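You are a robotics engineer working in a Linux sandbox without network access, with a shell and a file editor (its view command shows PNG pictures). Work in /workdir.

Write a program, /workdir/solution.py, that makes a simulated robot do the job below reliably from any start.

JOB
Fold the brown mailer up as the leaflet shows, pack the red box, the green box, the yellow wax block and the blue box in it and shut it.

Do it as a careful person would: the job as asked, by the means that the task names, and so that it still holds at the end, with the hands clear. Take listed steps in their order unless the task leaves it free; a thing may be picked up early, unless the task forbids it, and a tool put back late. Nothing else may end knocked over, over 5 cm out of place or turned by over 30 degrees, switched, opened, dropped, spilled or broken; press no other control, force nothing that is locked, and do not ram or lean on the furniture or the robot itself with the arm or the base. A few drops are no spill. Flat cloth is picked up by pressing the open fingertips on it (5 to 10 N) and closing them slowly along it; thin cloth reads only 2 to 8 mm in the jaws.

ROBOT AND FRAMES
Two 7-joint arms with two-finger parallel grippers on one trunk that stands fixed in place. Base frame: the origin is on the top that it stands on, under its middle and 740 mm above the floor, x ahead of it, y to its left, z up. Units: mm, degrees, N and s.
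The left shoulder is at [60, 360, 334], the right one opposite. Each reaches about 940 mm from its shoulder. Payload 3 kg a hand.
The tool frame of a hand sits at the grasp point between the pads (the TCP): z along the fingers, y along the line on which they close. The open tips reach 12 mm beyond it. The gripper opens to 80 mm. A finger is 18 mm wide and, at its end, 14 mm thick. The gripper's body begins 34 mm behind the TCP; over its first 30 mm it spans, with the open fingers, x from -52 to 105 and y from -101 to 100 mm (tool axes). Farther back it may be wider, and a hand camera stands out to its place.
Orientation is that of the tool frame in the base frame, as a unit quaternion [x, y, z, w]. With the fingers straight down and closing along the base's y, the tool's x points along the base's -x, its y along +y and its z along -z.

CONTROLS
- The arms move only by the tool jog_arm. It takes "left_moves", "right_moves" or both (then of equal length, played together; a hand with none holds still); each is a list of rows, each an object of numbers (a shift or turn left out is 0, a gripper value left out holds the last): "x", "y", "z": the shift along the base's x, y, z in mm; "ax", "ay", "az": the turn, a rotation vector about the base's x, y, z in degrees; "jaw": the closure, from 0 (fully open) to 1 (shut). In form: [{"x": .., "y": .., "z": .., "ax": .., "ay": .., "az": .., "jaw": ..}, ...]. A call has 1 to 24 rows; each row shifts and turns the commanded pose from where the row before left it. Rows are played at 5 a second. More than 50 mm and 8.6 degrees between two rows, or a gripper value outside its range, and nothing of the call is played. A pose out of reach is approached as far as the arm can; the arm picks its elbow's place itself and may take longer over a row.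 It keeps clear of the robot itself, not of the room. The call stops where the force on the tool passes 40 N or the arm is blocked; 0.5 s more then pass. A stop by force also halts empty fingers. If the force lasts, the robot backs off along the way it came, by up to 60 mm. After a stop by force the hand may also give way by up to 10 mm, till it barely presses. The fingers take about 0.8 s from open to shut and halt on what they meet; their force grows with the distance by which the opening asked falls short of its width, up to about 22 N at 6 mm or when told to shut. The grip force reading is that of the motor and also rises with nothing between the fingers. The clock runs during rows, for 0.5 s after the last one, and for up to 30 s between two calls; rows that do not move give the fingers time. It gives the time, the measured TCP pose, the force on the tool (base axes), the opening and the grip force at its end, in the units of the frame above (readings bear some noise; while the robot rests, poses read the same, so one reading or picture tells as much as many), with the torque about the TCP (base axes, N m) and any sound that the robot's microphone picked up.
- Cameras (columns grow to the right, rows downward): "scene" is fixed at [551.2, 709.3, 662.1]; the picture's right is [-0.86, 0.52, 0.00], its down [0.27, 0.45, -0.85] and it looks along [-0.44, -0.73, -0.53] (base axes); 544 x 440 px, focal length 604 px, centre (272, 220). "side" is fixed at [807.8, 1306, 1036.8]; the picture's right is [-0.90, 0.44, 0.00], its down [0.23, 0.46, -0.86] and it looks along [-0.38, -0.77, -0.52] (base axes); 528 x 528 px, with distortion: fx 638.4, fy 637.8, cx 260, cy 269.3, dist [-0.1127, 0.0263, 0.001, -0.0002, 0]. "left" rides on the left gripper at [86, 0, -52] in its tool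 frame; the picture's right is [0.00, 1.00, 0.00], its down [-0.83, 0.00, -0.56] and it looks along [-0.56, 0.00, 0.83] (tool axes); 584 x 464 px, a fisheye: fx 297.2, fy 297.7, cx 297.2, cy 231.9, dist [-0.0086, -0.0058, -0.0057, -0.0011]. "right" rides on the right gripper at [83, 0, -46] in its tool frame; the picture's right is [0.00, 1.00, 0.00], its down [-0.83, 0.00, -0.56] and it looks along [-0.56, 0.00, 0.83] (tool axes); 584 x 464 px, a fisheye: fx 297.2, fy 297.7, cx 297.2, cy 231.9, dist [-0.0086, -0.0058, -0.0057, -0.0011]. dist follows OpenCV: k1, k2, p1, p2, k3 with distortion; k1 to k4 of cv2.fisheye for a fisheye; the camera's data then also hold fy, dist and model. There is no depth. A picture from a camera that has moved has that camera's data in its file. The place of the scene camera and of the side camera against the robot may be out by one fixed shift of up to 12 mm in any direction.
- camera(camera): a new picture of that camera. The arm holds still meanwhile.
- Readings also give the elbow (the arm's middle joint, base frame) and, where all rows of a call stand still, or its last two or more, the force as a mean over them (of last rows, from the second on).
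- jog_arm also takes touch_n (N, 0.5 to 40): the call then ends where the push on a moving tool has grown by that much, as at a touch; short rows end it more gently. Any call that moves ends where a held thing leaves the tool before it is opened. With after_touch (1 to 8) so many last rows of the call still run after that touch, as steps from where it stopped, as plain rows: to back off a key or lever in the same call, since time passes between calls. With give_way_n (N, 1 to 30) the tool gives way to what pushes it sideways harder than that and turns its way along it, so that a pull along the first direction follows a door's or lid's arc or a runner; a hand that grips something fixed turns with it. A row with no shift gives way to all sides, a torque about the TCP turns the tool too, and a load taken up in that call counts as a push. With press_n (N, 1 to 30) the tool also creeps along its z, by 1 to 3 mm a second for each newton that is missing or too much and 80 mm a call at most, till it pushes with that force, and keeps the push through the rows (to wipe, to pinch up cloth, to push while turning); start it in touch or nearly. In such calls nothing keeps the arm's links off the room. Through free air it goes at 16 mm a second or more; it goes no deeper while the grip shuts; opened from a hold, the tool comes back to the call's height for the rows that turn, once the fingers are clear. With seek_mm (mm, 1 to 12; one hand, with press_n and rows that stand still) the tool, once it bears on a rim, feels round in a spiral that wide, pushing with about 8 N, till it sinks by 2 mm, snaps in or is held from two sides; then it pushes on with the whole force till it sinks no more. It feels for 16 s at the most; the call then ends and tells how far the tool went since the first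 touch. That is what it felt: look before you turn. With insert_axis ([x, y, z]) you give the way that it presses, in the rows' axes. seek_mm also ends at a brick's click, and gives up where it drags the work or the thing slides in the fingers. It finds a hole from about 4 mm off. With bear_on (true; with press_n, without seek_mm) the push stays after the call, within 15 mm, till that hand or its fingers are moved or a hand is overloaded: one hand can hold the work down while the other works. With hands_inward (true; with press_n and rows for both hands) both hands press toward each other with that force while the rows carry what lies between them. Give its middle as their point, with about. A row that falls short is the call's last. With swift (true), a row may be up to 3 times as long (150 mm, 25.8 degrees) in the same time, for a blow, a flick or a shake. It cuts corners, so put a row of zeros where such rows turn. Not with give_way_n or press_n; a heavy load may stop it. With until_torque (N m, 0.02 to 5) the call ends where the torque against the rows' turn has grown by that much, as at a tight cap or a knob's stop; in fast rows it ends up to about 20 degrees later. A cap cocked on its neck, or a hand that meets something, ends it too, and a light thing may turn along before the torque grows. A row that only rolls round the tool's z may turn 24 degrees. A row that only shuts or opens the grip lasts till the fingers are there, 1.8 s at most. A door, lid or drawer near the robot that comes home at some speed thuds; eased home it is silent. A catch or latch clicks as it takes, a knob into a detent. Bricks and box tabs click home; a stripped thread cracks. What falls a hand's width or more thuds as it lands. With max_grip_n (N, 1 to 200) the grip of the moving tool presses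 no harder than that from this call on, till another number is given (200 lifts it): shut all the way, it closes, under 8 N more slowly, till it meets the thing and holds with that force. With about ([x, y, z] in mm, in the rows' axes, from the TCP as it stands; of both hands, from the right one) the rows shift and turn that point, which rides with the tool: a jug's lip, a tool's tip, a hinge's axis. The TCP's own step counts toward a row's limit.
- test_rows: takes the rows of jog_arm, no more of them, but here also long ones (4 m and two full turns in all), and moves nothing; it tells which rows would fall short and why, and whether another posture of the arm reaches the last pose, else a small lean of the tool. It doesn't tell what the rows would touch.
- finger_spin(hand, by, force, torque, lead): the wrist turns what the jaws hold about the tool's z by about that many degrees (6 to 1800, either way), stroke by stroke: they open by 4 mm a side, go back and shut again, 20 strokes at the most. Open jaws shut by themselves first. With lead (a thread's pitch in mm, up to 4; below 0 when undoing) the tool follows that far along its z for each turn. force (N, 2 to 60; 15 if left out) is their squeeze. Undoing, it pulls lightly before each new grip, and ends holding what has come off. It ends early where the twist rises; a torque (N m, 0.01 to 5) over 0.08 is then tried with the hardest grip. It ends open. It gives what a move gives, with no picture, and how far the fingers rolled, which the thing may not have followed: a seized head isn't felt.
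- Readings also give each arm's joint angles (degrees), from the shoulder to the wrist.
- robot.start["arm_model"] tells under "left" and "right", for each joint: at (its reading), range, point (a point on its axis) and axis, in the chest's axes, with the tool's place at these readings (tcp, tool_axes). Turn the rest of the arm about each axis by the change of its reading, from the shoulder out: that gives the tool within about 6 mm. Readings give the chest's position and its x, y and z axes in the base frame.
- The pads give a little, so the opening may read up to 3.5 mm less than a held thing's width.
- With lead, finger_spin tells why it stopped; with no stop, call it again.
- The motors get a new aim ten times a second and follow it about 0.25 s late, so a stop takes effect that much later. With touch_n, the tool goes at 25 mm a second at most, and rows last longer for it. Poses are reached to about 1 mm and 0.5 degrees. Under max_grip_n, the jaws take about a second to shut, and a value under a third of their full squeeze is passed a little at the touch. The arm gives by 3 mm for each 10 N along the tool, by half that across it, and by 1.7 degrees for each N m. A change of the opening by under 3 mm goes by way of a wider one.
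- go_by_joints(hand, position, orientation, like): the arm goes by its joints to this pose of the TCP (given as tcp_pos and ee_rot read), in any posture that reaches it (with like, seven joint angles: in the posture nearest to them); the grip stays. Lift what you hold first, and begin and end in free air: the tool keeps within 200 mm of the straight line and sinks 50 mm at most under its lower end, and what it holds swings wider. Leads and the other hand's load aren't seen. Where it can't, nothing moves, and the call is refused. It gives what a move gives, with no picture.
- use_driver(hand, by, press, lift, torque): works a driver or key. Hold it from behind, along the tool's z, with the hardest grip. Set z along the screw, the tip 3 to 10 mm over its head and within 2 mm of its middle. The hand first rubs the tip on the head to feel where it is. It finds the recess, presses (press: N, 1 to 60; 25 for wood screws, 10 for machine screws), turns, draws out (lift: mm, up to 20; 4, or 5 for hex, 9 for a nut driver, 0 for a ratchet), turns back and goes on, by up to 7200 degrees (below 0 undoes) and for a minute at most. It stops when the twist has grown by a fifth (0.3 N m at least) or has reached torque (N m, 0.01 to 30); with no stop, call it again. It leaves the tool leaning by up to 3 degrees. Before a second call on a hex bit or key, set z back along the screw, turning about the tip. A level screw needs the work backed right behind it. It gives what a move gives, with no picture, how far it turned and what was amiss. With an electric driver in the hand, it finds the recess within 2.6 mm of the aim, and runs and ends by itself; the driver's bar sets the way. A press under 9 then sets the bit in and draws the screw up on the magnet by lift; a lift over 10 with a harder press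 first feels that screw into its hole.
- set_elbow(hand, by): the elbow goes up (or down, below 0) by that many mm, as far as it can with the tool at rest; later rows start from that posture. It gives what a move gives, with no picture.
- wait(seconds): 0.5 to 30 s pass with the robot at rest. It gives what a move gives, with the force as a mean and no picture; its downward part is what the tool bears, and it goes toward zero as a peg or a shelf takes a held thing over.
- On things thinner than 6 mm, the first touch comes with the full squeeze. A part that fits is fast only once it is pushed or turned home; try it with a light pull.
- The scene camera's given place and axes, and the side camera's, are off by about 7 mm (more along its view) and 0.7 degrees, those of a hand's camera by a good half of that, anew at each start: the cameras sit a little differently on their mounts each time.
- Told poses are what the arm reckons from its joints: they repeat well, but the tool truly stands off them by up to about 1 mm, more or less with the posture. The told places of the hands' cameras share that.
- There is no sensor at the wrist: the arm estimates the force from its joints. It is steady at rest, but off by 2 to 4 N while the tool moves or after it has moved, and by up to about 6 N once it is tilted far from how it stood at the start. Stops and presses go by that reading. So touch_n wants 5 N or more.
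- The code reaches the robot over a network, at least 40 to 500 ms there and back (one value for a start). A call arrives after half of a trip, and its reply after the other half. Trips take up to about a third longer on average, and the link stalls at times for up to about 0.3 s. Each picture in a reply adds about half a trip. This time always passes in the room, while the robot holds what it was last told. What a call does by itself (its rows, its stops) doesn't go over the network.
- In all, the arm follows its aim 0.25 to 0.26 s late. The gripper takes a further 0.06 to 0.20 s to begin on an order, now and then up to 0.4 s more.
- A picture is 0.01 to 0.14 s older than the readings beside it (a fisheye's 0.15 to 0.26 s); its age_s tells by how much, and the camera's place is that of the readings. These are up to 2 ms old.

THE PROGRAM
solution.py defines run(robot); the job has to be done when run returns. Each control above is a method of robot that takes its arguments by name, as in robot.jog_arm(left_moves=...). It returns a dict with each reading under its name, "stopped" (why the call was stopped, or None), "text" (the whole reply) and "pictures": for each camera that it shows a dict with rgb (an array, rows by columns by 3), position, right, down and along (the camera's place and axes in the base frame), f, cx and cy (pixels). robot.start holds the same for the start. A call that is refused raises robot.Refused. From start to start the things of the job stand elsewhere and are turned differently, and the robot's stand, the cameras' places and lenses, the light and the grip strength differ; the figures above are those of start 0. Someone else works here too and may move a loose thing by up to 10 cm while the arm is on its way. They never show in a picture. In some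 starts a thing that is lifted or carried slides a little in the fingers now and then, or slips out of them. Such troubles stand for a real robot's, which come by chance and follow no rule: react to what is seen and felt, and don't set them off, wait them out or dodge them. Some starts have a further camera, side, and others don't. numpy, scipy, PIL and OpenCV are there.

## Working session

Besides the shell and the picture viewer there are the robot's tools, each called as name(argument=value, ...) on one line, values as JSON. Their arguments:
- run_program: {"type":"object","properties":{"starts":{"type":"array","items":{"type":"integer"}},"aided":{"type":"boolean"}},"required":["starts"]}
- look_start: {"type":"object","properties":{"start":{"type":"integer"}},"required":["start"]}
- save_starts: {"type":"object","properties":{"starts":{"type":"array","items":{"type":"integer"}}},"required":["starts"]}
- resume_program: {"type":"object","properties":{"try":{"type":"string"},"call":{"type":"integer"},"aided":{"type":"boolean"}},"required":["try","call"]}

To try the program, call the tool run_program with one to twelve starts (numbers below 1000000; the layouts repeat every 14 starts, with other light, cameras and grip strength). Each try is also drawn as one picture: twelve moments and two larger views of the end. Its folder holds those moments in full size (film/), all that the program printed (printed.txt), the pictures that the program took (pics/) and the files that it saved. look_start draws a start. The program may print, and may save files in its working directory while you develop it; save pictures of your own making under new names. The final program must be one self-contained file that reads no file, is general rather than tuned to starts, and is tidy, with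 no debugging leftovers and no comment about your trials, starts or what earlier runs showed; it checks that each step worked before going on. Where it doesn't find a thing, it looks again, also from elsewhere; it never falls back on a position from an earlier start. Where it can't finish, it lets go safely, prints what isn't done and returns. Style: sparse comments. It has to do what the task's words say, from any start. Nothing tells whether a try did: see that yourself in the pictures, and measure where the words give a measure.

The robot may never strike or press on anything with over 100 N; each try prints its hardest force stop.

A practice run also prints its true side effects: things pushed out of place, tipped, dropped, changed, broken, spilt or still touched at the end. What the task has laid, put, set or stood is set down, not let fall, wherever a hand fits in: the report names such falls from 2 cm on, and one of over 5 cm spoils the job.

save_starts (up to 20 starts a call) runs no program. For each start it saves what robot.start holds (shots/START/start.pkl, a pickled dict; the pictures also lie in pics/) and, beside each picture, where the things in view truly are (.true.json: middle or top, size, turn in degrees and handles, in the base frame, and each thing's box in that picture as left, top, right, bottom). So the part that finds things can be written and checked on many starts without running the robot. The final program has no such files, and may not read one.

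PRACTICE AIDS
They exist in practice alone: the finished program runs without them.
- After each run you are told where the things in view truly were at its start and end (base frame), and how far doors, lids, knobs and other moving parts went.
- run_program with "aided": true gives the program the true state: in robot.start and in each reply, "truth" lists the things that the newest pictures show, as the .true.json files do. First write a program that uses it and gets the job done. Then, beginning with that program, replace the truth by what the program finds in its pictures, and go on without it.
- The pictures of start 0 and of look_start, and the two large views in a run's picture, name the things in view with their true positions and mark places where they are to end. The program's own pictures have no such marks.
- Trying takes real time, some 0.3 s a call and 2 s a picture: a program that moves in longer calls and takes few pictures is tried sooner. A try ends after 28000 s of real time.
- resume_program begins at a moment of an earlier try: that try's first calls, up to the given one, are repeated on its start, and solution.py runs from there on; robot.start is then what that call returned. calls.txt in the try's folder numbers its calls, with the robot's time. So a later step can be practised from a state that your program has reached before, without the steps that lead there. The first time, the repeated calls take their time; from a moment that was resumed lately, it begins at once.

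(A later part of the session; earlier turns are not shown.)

```bash
cd /workdir && cat core.py
```

```text
import cv2
import numpy as np
from scipy.optimize import least_squares
from scipy.spatial import cKDTree
from scipy.spatial.transform import Rotation as Rot

# Everything is reckoned in a frame in which the mailer lies on the -y side: the
# arm on that side is NEAR, the other one FAR. The arms are mirror images.
NEAR, FAR = 0, 1
FLIP = np.array([1.0, -1.0, 1.0])
UP = np.array([0.0, 0.0, 1.0])
TIP = 12.0


class Failed(Exception):
    pass


def vec(*a):
    return np.array(a, float)


def unit(a):
    return a / (np.linalg.norm(a, axis=-1, keepdims=True) + 1e-12)


def sin(a):
    return np.sin(np.radians(a))


def cos(a):
    return np.cos(np.radians(a))


def wrap(a, period=360.0):
    return (a + period / 2) % period - period / 2


def turn(axis, angle):
    i, j = [(1, 2), (2, 0), (0, 1)][axis]
    R = np.zeros(np.shape(angle) + (3, 3))
    R[..., axis, axis] = 1
    R[..., i, i] = R[..., j, j] = cos(angle)
    R[..., j, i] = sin(angle)
    R[..., i, j] = -R[..., j, i]
    return R


def hand(heading, lean=0.0, toward=0.0):
    """Fingers down, camera toward `heading`, wrist leaning toward `toward`."""
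    tilt = turn(2, toward) @ turn(1, lean) @ turn(2, -toward)
    return tilt @ turn(2, heading) @ np.diag([1.0, -1.0, -1.0])


def rotvec(R):
    return Rot.from_matrix(R).as_rotvec(degrees=True)


def mirrored(p, R):
    return p * FLIP, R * np.outer(FLIP, FLIP)


def blend(start, goal, f):
    (p, R, g), (p1, R1, g1) = start, goal
    return p + f * (p1 - p), Rot.from_rotvec(f * rotvec(R1 @ R.T), degrees=True).as_matrix() @ R, g + f * (g1 - g)


def between(start, path, step, angle):
    """Cuts a path of (position, rotation, opening) into short steps."""
    out = []
    for goal in path:
        (p, R, g), (p1, R1, g1) = start, goal
        n = max(1, int(np.ceil(max(np.linalg.norm(p1 - p) / step, np.linalg.norm(rotvec(R1 @ R.T)) / angle,
                                   abs(g1 - g) / 20) - 1e-6)))
        out += [blend(start, goal, (k + 1) / n) for k in range(n)]
        start = goal
    return out


# ---------------------------------------------------------------- arm model

SHOULDER = vec(60, -360, 334)
OFFSETS = np.array([[0, 0, 0], [0, 0, 0], [0, 0, 316], [82.5, 0, 0], [-82.5, 0, 384], [0, 0, 0],
                    [-88, 0, 207]])
LOW = vec(-164, -99, -164, 6, -164, -33, -209)
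HIGH = vec(164, 99, 164, 174, 164, 179, 119)
CAPSULES = [
    (0, (0, 0, -200), (0, 0, -100), 72), (0, (0, -75, 0), (0, 75, 0), 64),
    (0, (0, 0, -130), (0, -70, 0), 60), (1, (0, 70, 0), (0, 0, 130), 57),
    (1, (0, 0, 130), (0, 0, 230), 57), (2, (0, 0, -80), (82, 55, 0), 55),
    (3, (0, -60, 0), (0, 60, 0), 52), (3, (0, -55, 0), (-82, 0, 80), 55),
    (3, (-82, 0, 80), (-82, 0, 170), 57), (4, (0, 30, -200), (0, 85, -120), 35),
    (4, (0, 85, -120), (0, 85, -20), 35), (4, (0, 0, 0), (0, 80, 0), 50),
    (5, (0, 0, 0), (-88, 0, 0), 47), (5, (-88, 0, -40), (-88, 0, 60), 46),
    (6, (0, 0, -132), (0, -85, -132), 24), (6, (0, -80, -56), (0, 80, -56), 23),
    (6, (0, -72, -76), (0, 72, -76), 29), (6, (-34, 0, -60), (-34, 0, -74), 22),
    (6, (30, 0, -92), (80, 0, -70), 8), (6, (90, 0, -58), (90, 0, -58), 20)]
TRUNK = [((0, 0, 0), (0, 0, 45), 52), ((-85, 0, 110), (36, 0, 110), 32),
         ((0, 0, 110), (-160, 0, 1020), 19), ((-150, 0, 1050), (-150, 0, 1050), 90)]
TRUNK += [((60, y, z), (60, y, z), 102) for y in (-360, 360) for z in (20, 70, 110)]


class Bench:
    """What bounds the work: the middle and facing of the leaflet's foot, and the edge of the goods' board."""
    leaflet, board, edge = (900.0, 0.0, 0.0), (70.0, 0.0), 310.0

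    @classmethod
    def room(cls, c):
        x, y, z = np.moveaxis(c, -1, 0)
        depth, along, _ = np.moveaxis((c - vec(*cls.leaflet[:2], 0)) @ turn(2, cls.leaflet[2]), -1, 0)
        leaflet = np.maximum.reduce([0.58 * z - 0.81 * depth, np.abs(along) - 215, z - 270])
        beside = np.maximum(cls.board[0] + cls.board[1] * x - y, x - 320)
        goods = np.minimum(np.maximum(beside, z - 12), np.maximum(beside + 20, z - 32))
        return np.minimum.reduce([np.where(z > 5, leaflet, 99), goods, 0.58 * z + 0.81 * (x + 230), max(690, cls.leaflet[0] + 240) - x,
                                  800 - np.abs(y), np.maximum(700 - z, 330 - np.abs(x - 100))])


def beads(a, b, r):
    n = int(np.ceil(np.linalg.norm(np.subtract(b, a)) / (0.8 * r))) + 1
    return [(*c, r) for c in np.linspace(a, b, n)]


BALLS = np.array([(link, *b) for link, *c in CAPSULES for b in beads(*c)])
BALL_LINK, BALL_R = BALLS[:, 0].astype(int), BALLS[:, 4]
TRUNK_BALLS = np.array([b for c in TRUNK for b in beads(*c)])


def links(q):
    """Origins and axes of the near arm's links; the last is the tool frame."""
    p, R = SHOULDER + np.zeros((len(q), 3)), np.eye(3)
    ps, Rs = [], []
    for i in range(7):
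        p = p + R @ OFFSETS[i]
        R = R @ turn(1 if i % 2 else 2, q[:, i])
        ps.append(p)
        Rs.append(R)
    return np.stack(ps, 1), np.stack(Rs, 1)


def tool_pose(arm, q):
    ps, Rs = links(q[None])
    return mirrored(ps[0, 6], Rs[0, 6]) if arm == FAR else (ps[0, 6], Rs[0, 6])


def jacobian(ps, Rs):
    axes = np.stack([Rs[:, i, :, 1 if i % 2 else 2] for i in range(7)], 1)
    return np.concatenate([np.cross(axes, ps[:, 6:] - ps) / 300, axes], 2)


def solve(arm, p, R, q, rounds):
    """Least-motion inverse kinematics from each of the postures q."""
    if arm == FAR:
        p, R = mirrored(p, R)
    for k in range(rounds + 1):
        ps, Rs = links(q)
        e = np.c_[(p - ps[:, 6]) / 300, np.radians(rotvec(R @ Rs[:, 6].transpose(0, 2, 1)))]
        done = np.abs(e).max(1) < 1e-3
        if k == rounds or done.all():
            return q, done
        Jt = jacobian(ps, Rs)
        gram = Jt.transpose(0, 2, 1) @ Jt + 1e-3 * np.eye(6)
        dq = np.degrees(Jt @ np.linalg.solve(gram, e[..., None]))[..., 0]
        q = np.clip(q + dq / np.maximum(1, np.abs(dq).max(1, keepdims=True) / 25), LOW, HIGH)


def body(arm, q, gap):
    """Balls that cover the arm, the four on the fingers last."""
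    ps, Rs = links(q)
    fingers = [(0, s * (gap / 2 + y), z) for s in (-1, 1) for y, z in ((6, 2), (15, -22))]
    link = np.r_[BALL_LINK, [6] * 4]
    c = ps[:, link] + (Rs[:, link] @ np.r_[BALLS[:, 1:4], fingers][..., None])[..., 0]
    return c * FLIP if arm == FAR else c, np.r_[BALL_R, [11] * 4], link


def gap_between(c, r, c2, r2):
    d2 = (c ** 2).sum(-1)[..., None] + (c2 ** 2).sum(-1)[..., None, :] - 2 * c @ np.swapaxes(c2, -1, -2)
    return (np.sqrt(np.maximum(d2, 0)) - r[:, None] - r2).min((-1, -2))


def clearance(arm, q, gap, others=None, things=None):
    """Least distance from the robot, the bounds of the work space and the things."""
    c, r, link = body(arm, q, gap)
    outer, inner = link >= 5, link <= 1
    d = np.minimum(gap_between(c[:, link >= 2], r[link >= 2], TRUNK_BALLS[:, :3], TRUNK_BALLS[:, 3]),
                   gap_between(c[:, link >= 4], r[link >= 4], c[:, inner], r[inner]))
    if others is not None:
        d = np.minimum(d, gap_between(c, r + 8 * (link < 6), *others))
    z = c[..., 2]
    d = np.minimum(d, (Bench.room(c) - r).min(1) + 5)
    d = np.minimum(d, (z - r)[:, (link >= 2) & (link < 6)].min(1) - 15)
    if things is not None:
        near = things.query(c[:, link >= 3], distance_upper_bound=120)[0] - r[link >= 3]
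        d = np.minimum.reduce([d, near.min(1), (z - r)[:, outer].min(1) - 25])
    return d


def swivel(q):
    """How far the elbow is swung out of the upright plane."""
    return np.degrees(np.arcsin(np.abs(links(q)[1][:, 3, 2, 1])))


def solutions(arm, p, R):
    """Postures that reach a pose, with the elbow swung more or less to either side."""
    def distinct(q, ok):
        q = q[ok & (np.abs(q[:, 2]) < 75) & (swivel(q) < 45) & (links(q)[0][:, 3, 2] > 480)]
        keep = []
        for one in q[np.argsort(swivel(q))]:
            if not keep or np.abs(one - keep).max(1).min() > 12:
                keep.append(one)
        return np.reshape(keep, (-1, 7))

    x, y, _ = p * (FLIP if arm == FAR else 1) - SHOULDER
    seeds = vec(*[(np.degrees(np.arctan2(y, x)) - swing, 15 + abs(swing) / 4, swing, 135, twist, 40, roll)
                  for swing in (-60, 0, 60) for twist in (-50, 0, 50) for roll in (-150, -45, 60)])
    q = distinct(*solve(arm, p, R, seeds, 25))
    for _ in range(2 if len(q) else 0):
        idle = np.linalg.svd(jacobian(*links(q)))[0][:, :, -1]
        q = distinct(*solve(arm, p, R, np.clip(np.concatenate([q + by * idle for by in (0, -44, -22, 22, 44)]), LOW, HIGH), 4))
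    return q


def postures(arm, path, others=None, things=None, hint=None):
    """Ways for the arm to follow the path, the best first: (room, joint angles)."""
    q = solutions(arm, *path[0][:2])
    room, trail = np.full(len(q), 30.0), q[:, None]
    for p, R, g in path[:1] + between(path[0], path[1:], 40, 15):
        if len(q):
            q1, ok = solve(arm, p, R, q, 6)
            ok &= np.abs(q1 - q).max(1) < 40
            slack = (np.minimum(q1 - LOW, HIGH - q1) * vec(2, 2, 2, 6, 2, 2, 2)).min(1)
            room = np.minimum.reduce([room, slack, clearance(arm, q1, g, others)])
            if things is not None:
                c, r, link = body(arm, q1, g)
                upper = (link >= 3) & (link <= 5)
                near = things.query(c[:, upper], distance_upper_bound=100)[0] - r[upper]
                room = np.minimum(room, near.min(1))
            q, room, trail = q1[ok], room[ok], np.concatenate([trail, q1[:, None]], 1)[ok]
    if not len(q):
        return []
    merit = room + np.minimum(room, 12) - 0.15 * (swivel(trail[:, 0]) + swivel(q)) - 0.01 * np.abs(np.diff(trail, axis=1)).sum((1, 2))
    if hint is not None:
        merit -= 0.02 * np.abs(trail[:, 0] - hint).max(1)
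    return [(room[i], trail[i]) for i in np.argsort(-merit)]


def route(arm, q0, q1, gap, others, things, margin=24):
    """Postures that lead from q0 to q1 on straight lines in joint space."""
    ends = clearance(arm, np.array([q0, q1]), gap, others, things)

    def free(a, b):
        q = np.linspace(a, b, int(np.abs(b - a).max() / 2.5) + 2)
        need = np.minimum(margin, np.minimum(ends[0] - 3 + 0.6 * np.abs(q - q0).max(1),
                                             ends[1] - 3 + 0.6 * np.abs(q - q1).max(1)))
        p = links(q)[0][:, 6]
        if (np.linalg.norm(p - np.linspace(p[0], p[-1], len(p)), axis=1).max() > 170
                or p[:, 2].min() < min(p[0, 2], p[-1, 2]) - 40):
            return False
        return all((clearance(arm, q[k::4], gap, others, things) >= need[k::4]).all()
                   for k in range(min(4, len(q))))

    if free(q0, q1):
        return [q1]
    rng = np.random.default_rng(1)
    trees = [[q0]], [[q1]]
    for k in range(500):
        via = q0 + rng.uniform(-0.1, 1.1) * (q1 - q0) + rng.normal(0, rng.uniform(5, 20 + k / 6), 7)
        via = np.clip(via - vec(0, 8, 0, 8, 0, 0, 0), LOW + 6, HIGH - 6)
        if (abs(via[1]) > 50 or swivel(via[None])[0] > 35
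                or clearance(arm, via[None], gap, others, things)[0] < 28):
            continue
        joined = []
        for tree in trees:
            nearest = min(tree, key=lambda way: np.abs(way[-1] - via).max())
            for way in tree[:1] + [nearest] * (len(nearest) > 1):
                if free(way[-1], via):
                    tree.append(way + [via])
                    joined.append(way)
                    break
        if len(joined) == 2:
            return joined[0][1:] + [via] + joined[1][::-1]
    return route(arm, q0, q1, gap, others, things, margin / 2) if margin > 6 else None


# ---------------------------------------------------------------- the robot

class Arms:
    def __init__(self, robot):
        self.robot, self.reading = robot, robot.start
        self.names, self.flip = ("right", "left"), np.ones(3)
        self.aim = [(*self.pose(a), self.gap(a)) for a in (NEAR, FAR)]
        self.things, self.pressing, self.heard = None, {}, ""

    def mirror(self):
        self.names, self.flip = self.names[::-1], self.flip * FLIP
        self.aim = [(*mirrored(p, R), g) for p, R, g in self.aim[::-1]]

    def read(self, arm, what):
        return np.array(self.reading[f"{self.names[arm]}_{what}"], float)

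    def convert(self, p, R):
        return p * self.flip, R * np.outer(self.flip, self.flip)

    def pose(self, arm):
        return self.convert(self.read(arm, "tcp_pos"), Rot.from_quat(self.read(arm, "ee_rot")).as_matrix())

    def joints(self, arm):
        return self.read(arm, "joint angles")

    def gap(self, arm):
        return float(self.read(arm, "finger_gap"))

    def force(self, arm):
        return self.read(arm, "ft_force") * self.flip

    def balls(self, arm):
        c, r, _ = body(arm, self.joints(arm)[None], self.gap(arm))
        return c[0], r

    def halted(self):
        self.aim = [(*self.pose(arm), self.aim[arm][2]) for arm in (NEAR, FAR)]

    def wait(self, seconds):
        self.reading = self.robot.wait(seconds=seconds)

    def rows(self, arm, steps):
        rows = []
        for p, R, g in steps:
            shift, swing = self.convert(p - self.aim[arm][0], R @ self.aim[arm][1].T)
            values = [*shift, *rotvec(swing), np.clip(1 - g / 80, 0, 1)]
            rows.append(dict(zip(("x", "y", "z", "ax", "ay", "az", "jaw"), map(float, values))))
            self.aim[arm] = p, R, g
        return rows

    def jog(self, steps, **options):
        moves = {self.names[arm] + "_moves": self.rows(arm, steps[arm]) for arm in steps}
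        self.reading = self.robot.jog_arm(**moves, **options)
        self.heard += self.reading["text"]
        why = self.reading["stopped"]
        if why:
            self.halted()
        elif "out of reach" in self.reading["text"]:
            for arm in steps:
                if np.linalg.norm(self.pose(arm)[0] - self.aim[arm][0]) > 25:
                    why = "fell short"
                self.aim[arm] = (*self.pose(arm), self.aim[arm][2])
        return why

    def together(self, paths, speed=40.0, spin=30.0):
        """Both hands follow their paths, point by point in step."""
        steps, last = [], list(self.aim)
        for goals in zip(*paths):
            n = max(len(between(a, [b], speed / 5, spin / 5)) for a, b in zip(last, goals))
            steps += [[blend(a, b, (k + 1) / n) for a, b in zip(last, goals)] for k in range(n)]
            last = goals
        for k in range(0, len(steps), 24):
            why = self.jog(dict(enumerate(zip(*steps[k:k + 24]))))
            if why:
                raise Failed(f"the arms {why}")

    def move(self, arm, path, speed=100.0, spin=40.0, jolts=1, undo=True, **options):
        """Follows the path, going on after so many jolts and else back again; False if a touch ended it."""
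        path, done = [self.aim[arm]] + between(self.aim[arm], path, speed / 5, spin / 5), 1
        while done < len(path):
            rows = path[done:done + 24]
            why = self.jog({arm: rows}, **options)
            if not why:
                done += len(rows)
                continue
            if "as was asked" in why:
                return False
            here, axes, _ = self.aim[arm]
            done += np.argmin([np.linalg.norm(p - here) + np.linalg.norm(rotvec(R @ axes.T)) for p, R, _ in rows])
            if not ("force" in why or "left the tool" in why) or jolts == 0:
                if undo:
                    self.move(arm, path[done - 1::-1], 200, undo=False)
                raise Failed(f"the {self.names[arm]} arm {why}")
            if 1 - arm in self.pressing:
                self.press(1 - arm, self.pressing[1 - arm])
            path[done:done + 1] = between(self.aim[arm], [path[done]], speed / 5, spin / 5)
            jolts -= 1
        return True

    def press(self, arm, force):
        for _ in range(3):
            why = self.jog({arm: [self.aim[arm]] * 7}, press_n=force, bear_on=True, insert_axis=[0, 0, -1])
            self.aim[arm] = (*self.pose(arm), self.aim[arm][2])
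            if not why:
                self.pressing[arm] = force
                return
        raise Failed(f"the {self.names[arm]} arm {why}")

    def shift(self, arm, by, gap=None, **options):
        p, R, g = self.aim[arm]
        return self.move(arm, [(p + by, R, g if gap is None else gap)], **options)

    def swing(self, arm, q):
        """Goes to the posture by the joints; a last stretch that they refuse is jogged."""
        line = np.linspace(self.joints(arm), q, 17)
        poses = [(*tool_pose(arm, via), self.aim[arm][2]) for via in line]
        for k in (16, 14, 12, 8, 0):
            position, axes = self.convert(*poses[k][:2])
            try:
                self.reading = self.robot.go_by_joints(
                    hand=self.names[arm], position=position.tolist(),
                    orientation=Rot.from_matrix(axes).as_quat().tolist(), like=line[k].tolist())
            except self.robot.Refused:
                continue
            self.aim[arm] = poses[k]
            if self.reading["stopped"]:
                self.halted()
                raise Failed(f"the {self.names[arm]} arm {self.reading['stopped']}")
            break
        self.move(arm, poses[k + 1:], speed=200)

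    def go(self, arm, q):
        way = route(arm, self.joints(arm), q, self.gap(arm), self.balls(1 - arm), self.things)
        for via in way or []:
            self.swing(arm, via)
        return way is not None

    def approach(self, arm, *paths, sweeping=False):
        """Brings the hand to the start of the first path that leaves the arm room, and returns its index."""
        options = []
        for k, path in enumerate(paths):
            ways = postures(arm, path, self.balls(1 - arm), None if sweeping else self.things, self.joints(arm))
            options += [(room - 3 * rank - k / 2, trail[0], k) for rank, (room, trail) in enumerate(ways[:3]) if room > 0]
            if ways and ways[0][0] > 15:
                break
        for _, q, k in sorted(options, key=lambda option: -option[0])[:4]:
            if np.abs(q - self.joints(arm)).max() < 0.5 or self.go(arm, q):
                if abs(self.aim[arm][2] - paths[k][0][2]) > 1:
                    self.move(arm, paths[k][:1])
                return k
        raise Failed(f"the {self.names[arm]} arm finds no free way")

    def picture(self, arm):
        picture = self.robot.camera(camera=self.names[arm])["pictures"][self.names[arm]]
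        return {**picture, **{k: np.array(picture[k]) * self.flip for k in ("position", "right", "down", "along")}}
```

```bash
cd /workdir && cat model.py sight.py
```

```text
from core import *


# ---------------------------------------------------------------- the mailer

# The blank in its own frame: u across, v toward the lid, z up; sides are +1 and -1.
# Each panel has its parent, a point on its crease, the way it points and its outline.
CARD = 3.0
HALF_U, HALF_V = 102.5, 63.5
GOODS = {"red box": (105, 36, 20), "green box": (66, 34, 20), "yellow wax block": (60, 35, 18), "blue box": (52, 30, 18)}
BOARD = (300, 150, 12)
FEET = np.array([b for c in TRUNK[:3] for b in beads(*c)]
                + [(60, -360, z, r) for z, r in ((10, 95), (50, 90), (90, 80), (130, 72), (170, 70), (230, 75))])


def symmetric(half):
    return half + [(-u, v) for u, v in half[::-1]]


PANELS = {
    "floor": (None, (0, 0), (0, 1), symmetric([(102.5, -63.5), (102.5, 63.5)])),
    "front": ("floor", (0, -63.5), (0, -1), symmetric([(99.5, -126), (99.5, -63.5)])),
    "back": ("floor", (0, 63.5), (0, 1), symmetric([(99.5, 63.5), (99.5, 126.5)])),
    "lid": ("back", (0, 126.5), (0, 1), symmetric([(92, 126.5), (92, 250)])),
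    "tuck": ("lid", (0, 250), (0, 1), symmetric([(87, 250), (87, 287), (81, 301), (67, 307)]))}
for s in (1, -1):
    for name, parent, u0, outline in [
            ("front ear", "front", 99.5, [(99.5, -124), (134, -122), (159.5, -109), (159.5, -67), (99.5, -67)]),
            ("back ear", "back", 99.5, [(99.5, 67), (159.5, 67), (159.5, 109), (134, 122), (99.5, 124)]),
            ("outer", "floor", 102.5, [(102.5, -64.5), (166, -64.5), (166, 64.5), (102.5, 64.5)]),
            ("rim", ("outer", s), 166, [(166, -61), (173, -61), (173, 61), (166, 61)]),
            ("inner", ("rim", s), 173, [(173, -61), (234.5, -58), (234.5, 58), (173, 61)]),
            ("wing", "lid", 92, [(92, 128), (104, 131), (118, 139), (129, 152), (140, 172), (146, 190),
                                 (146, 224), (92, 242)])]:
        PANELS[name, s] = (parent, (s * u0, 0), (s, 0), [(s * u, v) for u, v in outline[::s]])


class Mailer:
    def __init__(self, x, y, yaw, angles=()):
        self.place = vec(x, y, yaw)
        self.angles = {**dict.fromkeys(PANELS, 0.0), **dict(angles)}

    def at(self, *p):
        return vec(*self.place[:2], 0) + turn(2, self.place[2]) @ vec(*p)

    def local(self, p):
        return (p - vec(*self.place[:2], 0)) @ turn(2, self.place[2])

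    def path(self, path):
        return [(self.at(*p), turn(2, self.place[2]) @ R, g) for p, R, g in path]

    def frames(self):
        """For each panel, the turn and shift that take the flat blank's points to it."""
        out = {None: (turn(2, self.place[2]), vec(*self.place[:2], CARD / 2))}
        for name, (parent, crease, (du, dv), _) in PANELS.items():
            R, t = out[parent]
            fold = turn(0, dv * self.angles[name]) if dv else turn(1, -du * self.angles[name])
            c = vec(*crease, 0)
            out[name] = R @ fold, t + R @ (c - fold @ c)
        return out

    def point(self, panel, u, v):
        R, t = self.frames()[panel]
        return t + R @ vec(u, v, 0)

    def cloud(self, names=PANELS):
        frames = self.frames()
        return np.concatenate([GRIDS[n] @ frames[n][0].T + frames[n][1] for n in names])

    def put(self, place):
        return Mailer(*place, self.angles)

    def bent(self, angles):
        return Mailer(*self.place, {**self.angles, **angles})

    def chord(self):
        """The slope of the line from the back wall's foot to the end of the tuck flap."""
        _, v, z = self.local(self.point("tuck", 0, 307))
        return np.degrees(np.arctan2(z - CARD / 2, v - HALF_V))

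    def room(self):
        """How far the card is from what it may not touch; flat card slides under the robot's feet."""
        points = self.cloud()
        standing = points[points[:, 2] > 6]
        room = min(Bench.room(points).min(), Bench.edge - 25 - points[:, 0].mean())
        if len(standing):
            room = min(room, gap_between(standing, np.full(len(standing), 5), FEET[:, :3], FEET[:, 3]))
        return room

    def way(self, goal):
        """Places that lead to the goal, each shifted to where the card has room."""
        steps = int(max(abs(goal[2] - self.place[2]) / 15, np.linalg.norm(goal[:2] - self.place[:2]) / 50)) + 1
        shifts = [vec(x, y, 0) for x in range(-75, 76, 15) for y in range(-45, 46, 15)]
        places, last = [], np.zeros(3)
        for place in np.linspace(self.place, goal, steps + 1)[1:-1]:
            last = max(shifts, key=lambda shift: min(20, self.put(place + shift).room())
                       - 0.05 * np.linalg.norm(shift) - 0.05 * np.linalg.norm(shift - last))
            places.append(place + last)
        return places + [vec(*goal)]


def grid(outline, step=8.0):
    ring = np.array(outline, np.float32)
    us, vs = (np.linspace(a, b, int((b - a) / step) + 2) for a, b in zip(ring.min(0), ring.max(0)))
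    return np.array([(u, v, 0) for u in us for v in vs
                     if cv2.pointPolygonTest(ring, (float(u), float(v)), True) > -1])


GRIDS = {name: grid(panel[3]) for name, panel in PANELS.items()}
import itertools
from functools import cached_property, partial, reduce

from model import *


# ---------------------------------------------------------------- seeing

WAYS = 12


class View:
    """A hand camera's picture, with its edges by direction and the parts of it that the robot hides."""

    def __init__(self, picture, mount, balls):
        self.picture, self.mount, self.rgb = picture, mount, picture["rgb"]
        self.size = vec(*self.rgb.shape[1::-1])
        self.focal, self.centre = vec(picture["f"], picture.get("fy", picture["f"])), vec(picture["cx"], picture["cy"])
        self.angles = np.linspace(0, 1.25, 200)
        if picture.get("model") == "fisheye":
            self.radii = self.angles * np.polyval([*picture["dist"][::-1], 1], self.angles ** 2)
        else:
            self.radii = np.tan(self.angles)
        self.mounted()
        self.find_edges()
        columns, rows = np.meshgrid(*(np.arange(2, n + 2, 4) for n in self.size))
        c, r = balls[0] - self.eye, balls[1] + 5
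        c, r = (a[np.linalg.norm(c, axis=1) > r + 25] for a in (c, r))
        rays = self.rays(np.stack([columns, rows], -1))
        along = rays.astype(np.float32) @ c.T.astype(np.float32)
        hit = along > np.sqrt((c ** 2).sum(1) - r ** 2)
        self.depth = np.where(hit, along - r / 2, 1e4).min(-1) * (rays @ self.axes[:, 2] > cos(58))
        self.depth[[0, -1]] = self.depth[:, [0, -1]] = 0

    def mounted(self):
        """Applies the mount's error: a shift and a turn in the camera's own axes."""
        axes = np.array([self.picture[k] for k in ("right", "down", "along")]).T
        self.eye = self.picture["position"] + axes @ self.mount[:3]
        self.axes = axes @ Rot.from_rotvec(self.mount[3:], degrees=True).as_matrix()

    def find_edges(self):
        shade = np.log(cv2.GaussianBlur(self.rgb.astype(np.float32), (0, 0), 0.7) + 25)
        gx, gy = (cv2.Sobel(shade, -1, *d, scale=1 / 8) for d in ((1, 0), (0, 1)))
        slopes = []
        for a in np.arange(WAYS) * 180 / WAYS:
            x, y = np.meshgrid(np.arange(-5, 6), np.arange(-5, 6))
            line = np.exp(-((x * cos(a) + y * sin(a)) / 0.6) ** 2 - ((y * cos(a) - x * sin(a)) / 3.5) ** 2)
            slope = cv2.filter2D(gx * float(cos(a)) + gy * float(sin(a)), -1, line / line.sum())
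            slopes.append(np.sqrt((slope ** 2).mean(-1)))
        self.slopes = np.array(slopes)
        self.sure = self.slopes ** 2 / (self.slopes ** 2 + 0.022 ** 2) * (self.slopes / (self.slopes.max(0) + 1e-6)) ** 3
        self.blurred = {}

    def evidence(self, blur):
        if blur not in self.blurred:
            self.blurred[blur] = np.array([cv2.GaussianBlur(s, (0, 0), blur) - cv2.GaussianBlur(s, (0, 0), 2 * blur + 4)
                                           for s in self.sure]) * (0.8 + blur / 2)
        return self.blurred[blur]

    def project(self, points):
        p = (points - self.eye) @ self.axes
        r = np.hypot(p[..., 0], p[..., 1]) + 1e-9
        scale = np.interp(np.arctan2(r, p[..., 2]), self.angles, self.radii, right=9) / r
        return self.centre + self.focal * p[..., :2] * scale[..., None]

    def rays(self, pixels):
        p = (pixels - self.centre) / self.focal
        angle = np.interp(np.linalg.norm(p, axis=-1), self.radii, self.angles)[..., None]
        return np.concatenate([unit(p) * np.sin(angle), np.cos(angle)], -1) @ self.axes.T

    def cells(self, pixels):
        column, row = np.moveaxis(np.clip(pixels + 0.5, 0, self.size - 1).astype(int), -1, 0)
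        return row, column

    def shows(self, points):
        row, column = self.cells(self.project(points))
        return np.linalg.norm(points - self.eye, axis=-1) < self.depth[row // 4, column // 4]

    def lines(self, points, tangents):
        """Pixels, normals, direction classes and weights of short pieces of edge."""
        pixels = self.project(points)
        along = self.project(points + tangents) - pixels
        normals = unit(along[..., ::-1] * (1, -1))
        way = np.round(np.arctan2(normals[..., 1], normals[..., 0]) * WAYS / np.pi).astype(int) % WAYS
        return pixels, normals, way, np.minimum(np.linalg.norm(along, axis=-1), 1) * self.shows(points)

    def match(self, points, tangents, blur):
        """For each piece of edge, how well the picture bears it out, and its weight."""
        pixels, _, way, weight = self.lines(points, tangents)
        return self.evidence(blur)[(way, *self.cells(pixels))], weight

    def snap(self, points, tangents, span):
        """The nearest strong edge across each piece: its pixel, normal and weight."""
        pixels, normals, way, weight = self.lines(points, tangents)
        offsets = np.arange(-2 * span - 1, 2 * span + 1.1, 0.5)
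        x, y = np.moveaxis(pixels[:, None] + offsets[:, None] * normals[:, None], -1, 0)
        y = np.clip(y, 2, self.size[1] - 3) + way[:, None] * self.size[1]
        slope = cv2.remap(np.concatenate(self.slopes), x.astype(np.float32), y.astype(np.float32), cv2.INTER_CUBIC)
        left, middle, right = slope[:, :-2], slope[:, 1:-1], slope[:, 2:]
        merit = ((middle > left) & (middle >= right)) * middle ** 2 / (middle ** 2 + 0.025 ** 2)
        merit = merit * np.exp(-0.5 * (offsets[1:-1] / span) ** 2)
        best = np.arange(len(points)), merit.argmax(1)
        offset = offsets[1:-1][best[1]] + 0.25 * (right - left)[best] / np.maximum((2 * middle - left - right)[best], 1e-4)
        return pixels + np.clip(offset, offsets[0], offsets[-1])[:, None] * normals, normals, weight * merit[best]

    @cached_property
    def colours(self):
        """Masks by colour, judged against the bench's wood."""
        r, g, b = np.moveaxis(np.log(cv2.GaussianBlur(self.rgb.astype(np.float32), (0, 0), 1) + 6), -1, 0)
        bench = np.mgrid[-60:300:8, -420:280:8, 0:1].reshape(3, -1).T
        wood = self.cells(self.project(bench[self.shows(bench)]))
        red, yellow, bright = (c - (np.median(c[wood]) if len(wood[0]) > 50 else np.median(c)) for c in (r - g, g - b, g))
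        return {"red": (red > 0.22) & (yellow < 0.1), "green": (red < -0.3) & (yellow > -0.36),
                "blue": (yellow < -0.65) & (red > -0.9), "yellow": (yellow > 0.27) & (np.abs(red) < 0.2),
                "wood": (np.abs(yellow) < 0.17) & (np.abs(red) < 0.12), "white": (yellow < -0.17) & (np.abs(red + 0.12) < 0.15) & (bright > 0.2)}

    def coloured(self, colour, points):
        return self.colours[colour][self.cells(self.project(points))] & self.shows(points)


def blank_edges():
    """Short pieces of the blank's cuts, creases and slots: panel, point, tangent, and the cut face's normal."""
    rings, pieces = [np.array(panel[3], np.float32) for panel in PANELS.values()], []
    for k, (name, ring) in enumerate(zip(PANELS, rings)):
        for a, b in zip(ring, np.roll(ring, -1, 0)):
            n, t = max(1, round(np.linalg.norm(b - a) / 9)), unit(b - a)
            out = vec(t[1], -t[0])
            for p in a + np.outer((np.arange(n) + 0.5) / n, b - a):
                if name == "front" and abs(p[0]) < 12 and out[1] < 0:
                    continue
                if not any(cv2.pointPolygonTest(other, tuple(p + 0.7 * out), False) > 0 for other in rings):
                    pieces += [(k, *p, w, *t, 0, *out, 0) for w in (CARD / 2, -CARD / 2)]
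                    continue
                pieces.append((k, *p, -CARD / 2, *t, 0, 0, 0, 0))
                if name[0] != "rim":
                    pieces.append((k, *(p - 2 * out), CARD / 2, *t, 0, 0, 0, 0))
    pieces += [(0, s * u, e * v, CARD / 2, 0, 1, 0, 0, 0, 0)
               for s in (1, -1) for e in (1, -1) for u in (94.5, 99) for v in (24, 30, 37, 43)]
    pieces = np.array(pieces)
    return pieces[:, 0].astype(int), pieces[:, 1:4], pieces[:, 4:7], pieces[:, 7:]


EDGE_PANEL, EDGE_POINT, EDGE_TANGENT, EDGE_CUT = blank_edges()
PANEL_MAP = np.full((460, 500), -1, np.int32)
for k, panel in enumerate(PANELS.values()):
    cv2.fillPoly(PANEL_MAP, [np.round(np.add(panel[3], (250, 140))).astype(np.int32)], k)


def edges(box, eye=None):
    """The mailer's pieces of edge as points and tangents, and which of them it doesn't hide from the eye."""
    R, t = map(np.array, zip(*box.frames().values()))
    points, tangents = (np.einsum("nij,nj->ni", R[EDGE_PANEL], a) for a in (EDGE_POINT, EDGE_TANGENT))
    points += t[EDGE_PANEL]
    if eye is None:
        return points, tangents, None
    eyes, ends = (eye - t)[:, None] @ R, (points - t[:, None]) @ R
    sight = unit(eyes[EDGE_PANEL, 0] - EDGE_POINT)
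    facing = (sight[:, 2] * EDGE_POINT[:, 2] > 0) | ((sight * EDGE_CUT).sum(1) > 0.3)
    f = eyes[..., 2] / (eyes[..., 2] - ends[..., 2] + 1e-9)
    u, v = np.moveaxis(np.clip((eyes + f[..., None] * (ends - eyes))[..., :2] + (250.5, 140.5), 0, (499, 459)).astype(int), -1, 0)
    panels = np.arange(len(R))[:, None]
    hidden = ((PANEL_MAP[v, u] == panels) & (panels != EDGE_PANEL) & (f > 0) & (f < 1)).any(0)
    return points, tangents, facing & ~hidden


def score(box, views, blur):
    total = 0.0
    for view in views:
        points, tangents, seen = edges(box, view.eye)
        match, weight = view.match(points[seen], tangents[seen], blur)
        total += (match - 0.1) @ weight
    return total


def support(box, views, panels=PANELS):
    """How much of these panels' edges should show, and the share of that which does."""
    found, due = 0.0, 1e-6
    for view in views:
        points, tangents, seen = edges(box, view.eye)
        seen &= np.array([name in panels for name in PANELS])[EDGE_PANEL]
        match, weight = view.match(points[seen], tangents[seen], 1)
        found, due = found + (match > 0.1) @ weight, due + weight.sum()
    return due, found / due


def refine(box, views, spans=(4, 3, 2, 1.5, 1, 1), loose=4.0, mounts=()):
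    """Draws the mailer's place and bends, and the given camera mounts, onto the pictures' edges."""
    names = list(PANELS)[1:]
    start = np.r_[box.place, [box.angles[name] for name in names], np.zeros(6 * len(mounts))]
    spread = np.r_[20, 20, 8, [loose] * len(names), [2.5, 2.5, 6, 0.35, 0.35, 0.35] * len(mounts)]
    x = np.concatenate([start[:3 + len(names)], *mounts])

    def built(x):
        for mount, values in zip(mounts, x[3 + len(names):].reshape(-1, 6)):
            mount[:] = values
        for view in views if mounts else ():
            view.mounted()
        return Mailer(*x[:3], zip(names, x[3:]))

    def misses(x):
        points = edges(built(x))[0]
        return np.concatenate([((view.project(points[seen]) - pixels) * normals).sum(1) * np.sqrt(weight) / 2
                               for view, seen, pixels, normals, weight in marks] + [(x - start) / spread])

    for span in spans:
        marks = []
        for view in views:
            points, tangents, seen = edges(built(x), view.eye)
            seen &= view.shows(points)
            if seen.any():
                marks.append((view, seen, *view.snap(points[seen], tangents[seen], span)))
        miss = misses(x)
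        J = np.array([misses(x + step) - miss for step in 0.01 * np.eye(len(x))]).T / 0.01
        x = x - np.linalg.solve(J.T @ J, J.T @ miss)
    return built(x)


def search(box, views, reach, swing):
    """The likeliest places of the mailer within so many mm and degrees of this one."""
    shifts = np.array([(x, y, 0) for x in np.arange(-reach, reach + 1, 7.0) for y in np.arange(-reach, reach + 1, 7.0)])
    found = []
    for a in np.arange(-swing, swing + 1, 3.0):
        total = 0
        for view in views:
            points, tangents, seen = edges(box.put(box.place + (0, 0, a)), view.eye)
            seen = np.flatnonzero(seen & EDGE_CUT.any(1))[::3]
            match, weight = view.match(points[seen] + shifts[:, None], tangents[seen], 3)
            total = total + (match * weight).sum(1)
        found.append((total.max(), box.place + shifts[total.argmax()] + (0, 0, a)))
    return [box.put(place) for _, place in sorted(found, key=lambda option: -option[0])[:4]]


def scan(box, views, ranges):
    """The best of all combinations of these bends."""
    return max((box.bent(dict(zip(ranges, values))) for values in itertools.product(*ranges.values())),
               key=lambda option: score(option, views, 2))


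def recognise(guess, views, doubts=(), reach=35, swing=12):
    """The mailer as the pictures show it, or None if they don't bear any likely state out."""
    box = max((refine(option, views) for option in search(guess, views, reach, swing)), key=lambda option: score(option, views, 1))
    due, share = support(box, views)
    return box if due > 40 and share > 0.5 else None


class Block:
    """A box that lies level."""

    def __init__(self, size, middle, yaw):
        self.size, self.middle, self.yaw = vec(*size), vec(*middle), yaw

    def outline(self, eye):
        """Points and tangents of the edges that face the eye, points on its top, and points just beside it."""
        R, half, axes = turn(2, self.yaw), self.size / 2, np.eye(3)
        eye, pieces, beside = (eye - self.middle) @ R, [], []
        for i, j, k in ((0, 1, 2), (1, 0, 2), (2, 0, 1)):
            for a, b in itertools.product((1, -1), repeat=2):
                line = np.outer(np.arange(4 - half[i], half[i] - 2, 6), axes[i]) + half * (a * axes[j] + b * axes[k])
                facing = int(a * eye[j] > half[j]) + int(b * eye[k] > half[k])
                pieces += [(*p, *axes[i]) for p in line if facing]
                beside += [p + 7 * a * axes[j] for p in line if facing == 1 and k == 2]
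        top = [half * (x, y, 1) for x in np.linspace(-0.9, 0.9, 9) for y in (-0.85, -0.3, 0.3, 0.85)]
        points, top, beside = (self.middle + np.array(a)[:, :3] @ R.T for a in (pieces, top, beside))
        return points, np.array(pieces)[:, 3:] @ R.T, top, beside

    def fit(self, view, colour, shifts=np.zeros((1, 3)), blur=1):
        """How well the picture's edges and colours bear it out at each of the shifts."""
        points, tangents, top, beside = self.outline(view.eye)
        match, weight = view.match(points + shifts[:, None], tangents, blur)
        merit = (match * weight).sum(1) / (weight.sum(1) + 0.15 * len(points))
        if colour:
            merit += (view.coloured(colour, top + shifts[:, None]).mean(1)
                      - 2 * view.coloured(colour, beside + shifts[:, None]).mean(1)) / 2
        return merit

    def refined(self, view):
        x = start = np.r_[self.middle, self.yaw]
        for span in (3, 2, 1.5, 1, 1):
            points, tangents = Block(self.size, x[:3], x[3]).outline(view.eye)[:2]
            pixels, normals, weight = view.snap(points, tangents, span)
            moves = [0, *np.eye(3), np.radians(np.cross(UP, points - x[:3]))]
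            miss, *J = (((view.project(points + move) - pixels) * normals).sum(1) * np.sqrt(weight) / 2 for move in moves)
            prior = 1 / vec(20, 20, 2, 10)
            J, miss = np.r_[(J - miss).T, np.diag(prior)], np.r_[miss, prior * (x - start)]
            x = x - np.linalg.solve(J.T @ J, J.T @ miss)
        return Block(self.size, x[:3], x[3])


def best_block(view, guesses, reach, colour=None):
    """The block that fits best within reach of the guesses, turned any way, and how well it fits."""
    shifts, found = np.mgrid[-reach:reach:4.0, -reach:reach:4.0, 0:1].reshape(3, -1).T, []
    for (size, middle), yaw in itertools.product(guesses, range(0, 180, 6)):
        merit = Block(size, middle, yaw).fit(view, colour, shifts, 2)
        found.append((merit.max(), Block(size, middle + shifts[merit.argmax()], yaw)))
    blocks = [block.refined(view) for _, block in sorted(found, key=lambda option: -option[0])[:6]]
    return max(((block.fit(view, colour)[0], block) for block in blocks), key=lambda option: option[0])


def find_good(view, name):
    """The thing of that name, lying flat or on its long side on the board or the bench, if it shows."""
    colour, (length, width, height), found = name.split()[0], GOODS[name], [(0.4, None)]
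    mask = view.colours[colour] & (cv2.resize(view.depth, view.rgb.shape[1::-1], interpolation=cv2.INTER_NEAREST) > 1e3)
    mask = cv2.morphologyEx(mask.astype(np.uint8), cv2.MORPH_CLOSE, np.ones((5, 5)))
    for contour in cv2.findContours(cv2.morphologyEx(mask, cv2.MORPH_OPEN, np.ones((3, 3))), cv2.RETR_EXTERNAL, cv2.CHAIN_APPROX_SIMPLE)[0]:
        rays = view.rays(cv2.convexHull(contour)[:, 0].astype(float))
        if rays[:, 2].max() > -0.35:
            continue
        ring = view.eye + rays * (20 - view.eye[2]) / rays[:, 2:]
        (x, y), sides, _ = cv2.minAreaRect(ring[:, :2].astype(np.float32))
        if 0.3 < np.prod(sides) / (length * width) < 3 and abs(y) < 340:
            guesses = [(size, vec(x, y, z + size[2] / 2)) for size in ((length, width, height), (length, height, width))
                       for z in (0, BOARD[2])]
            found.append(best_block(view, guesses, 20, colour))
    return max(found, key=lambda option: option[0])


def survey_bench(views):
    """Finds the foot of the leaflet if it stands ahead, else the bench's edge there."""
    points = np.moveaxis(np.mgrid[250:520:2, -450:300:2, 0:1][..., 0], 0, -1)
    white, wood = (np.any([view.coloured(colour, points) for view in views], 0).astype(np.uint8) for colour in ("white", "wood"))
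    for contour in cv2.findContours(cv2.morphologyEx(white, cv2.MORPH_CLOSE, np.ones((5, 5))), cv2.RETR_EXTERNAL, cv2.CHAIN_APPROX_SIMPLE)[0]:
        ring = points[tuple(cv2.approxPolyDP(cv2.convexHull(contour), 3, True)[:, 0, ::-1].T)]
        for a, b in zip(ring, np.roll(ring, -1, 0)):
            x, y, _ = (a + b) / 2
            if abs(b[1] - a[1]) > 330 and np.cross(b - a, ring.mean(0) - a)[2] * (b[1] - a[1]) < 0:
                Bench.leaflet, Bench.edge = (x, y, np.degrees(np.arctan((a[0] - b[0]) / (b[1] - a[1])))), 700.0
                return
    Bench.edge = np.median(points[np.cumsum(wood - 0.5, 0).argmax(0), 0, 0])


def survey_board(view, goods):
    """Finds the edge of the board under the goods."""
    middles = [block.middle for block in goods.values() if block]
    if middles:
        merit, board = best_block(view, [(BOARD, vec(*np.median(middles, 0)[:2], BOARD[2] / 2))], 60)
        if merit > 0.2 and abs(wrap(board.yaw, 180)) < 30:
            slope = np.tan(np.radians(board.yaw))
            Bench.board = board.middle[1] - slope * board.middle[0] - BOARD[1] / 2 * np.hypot(1, slope), slope
```

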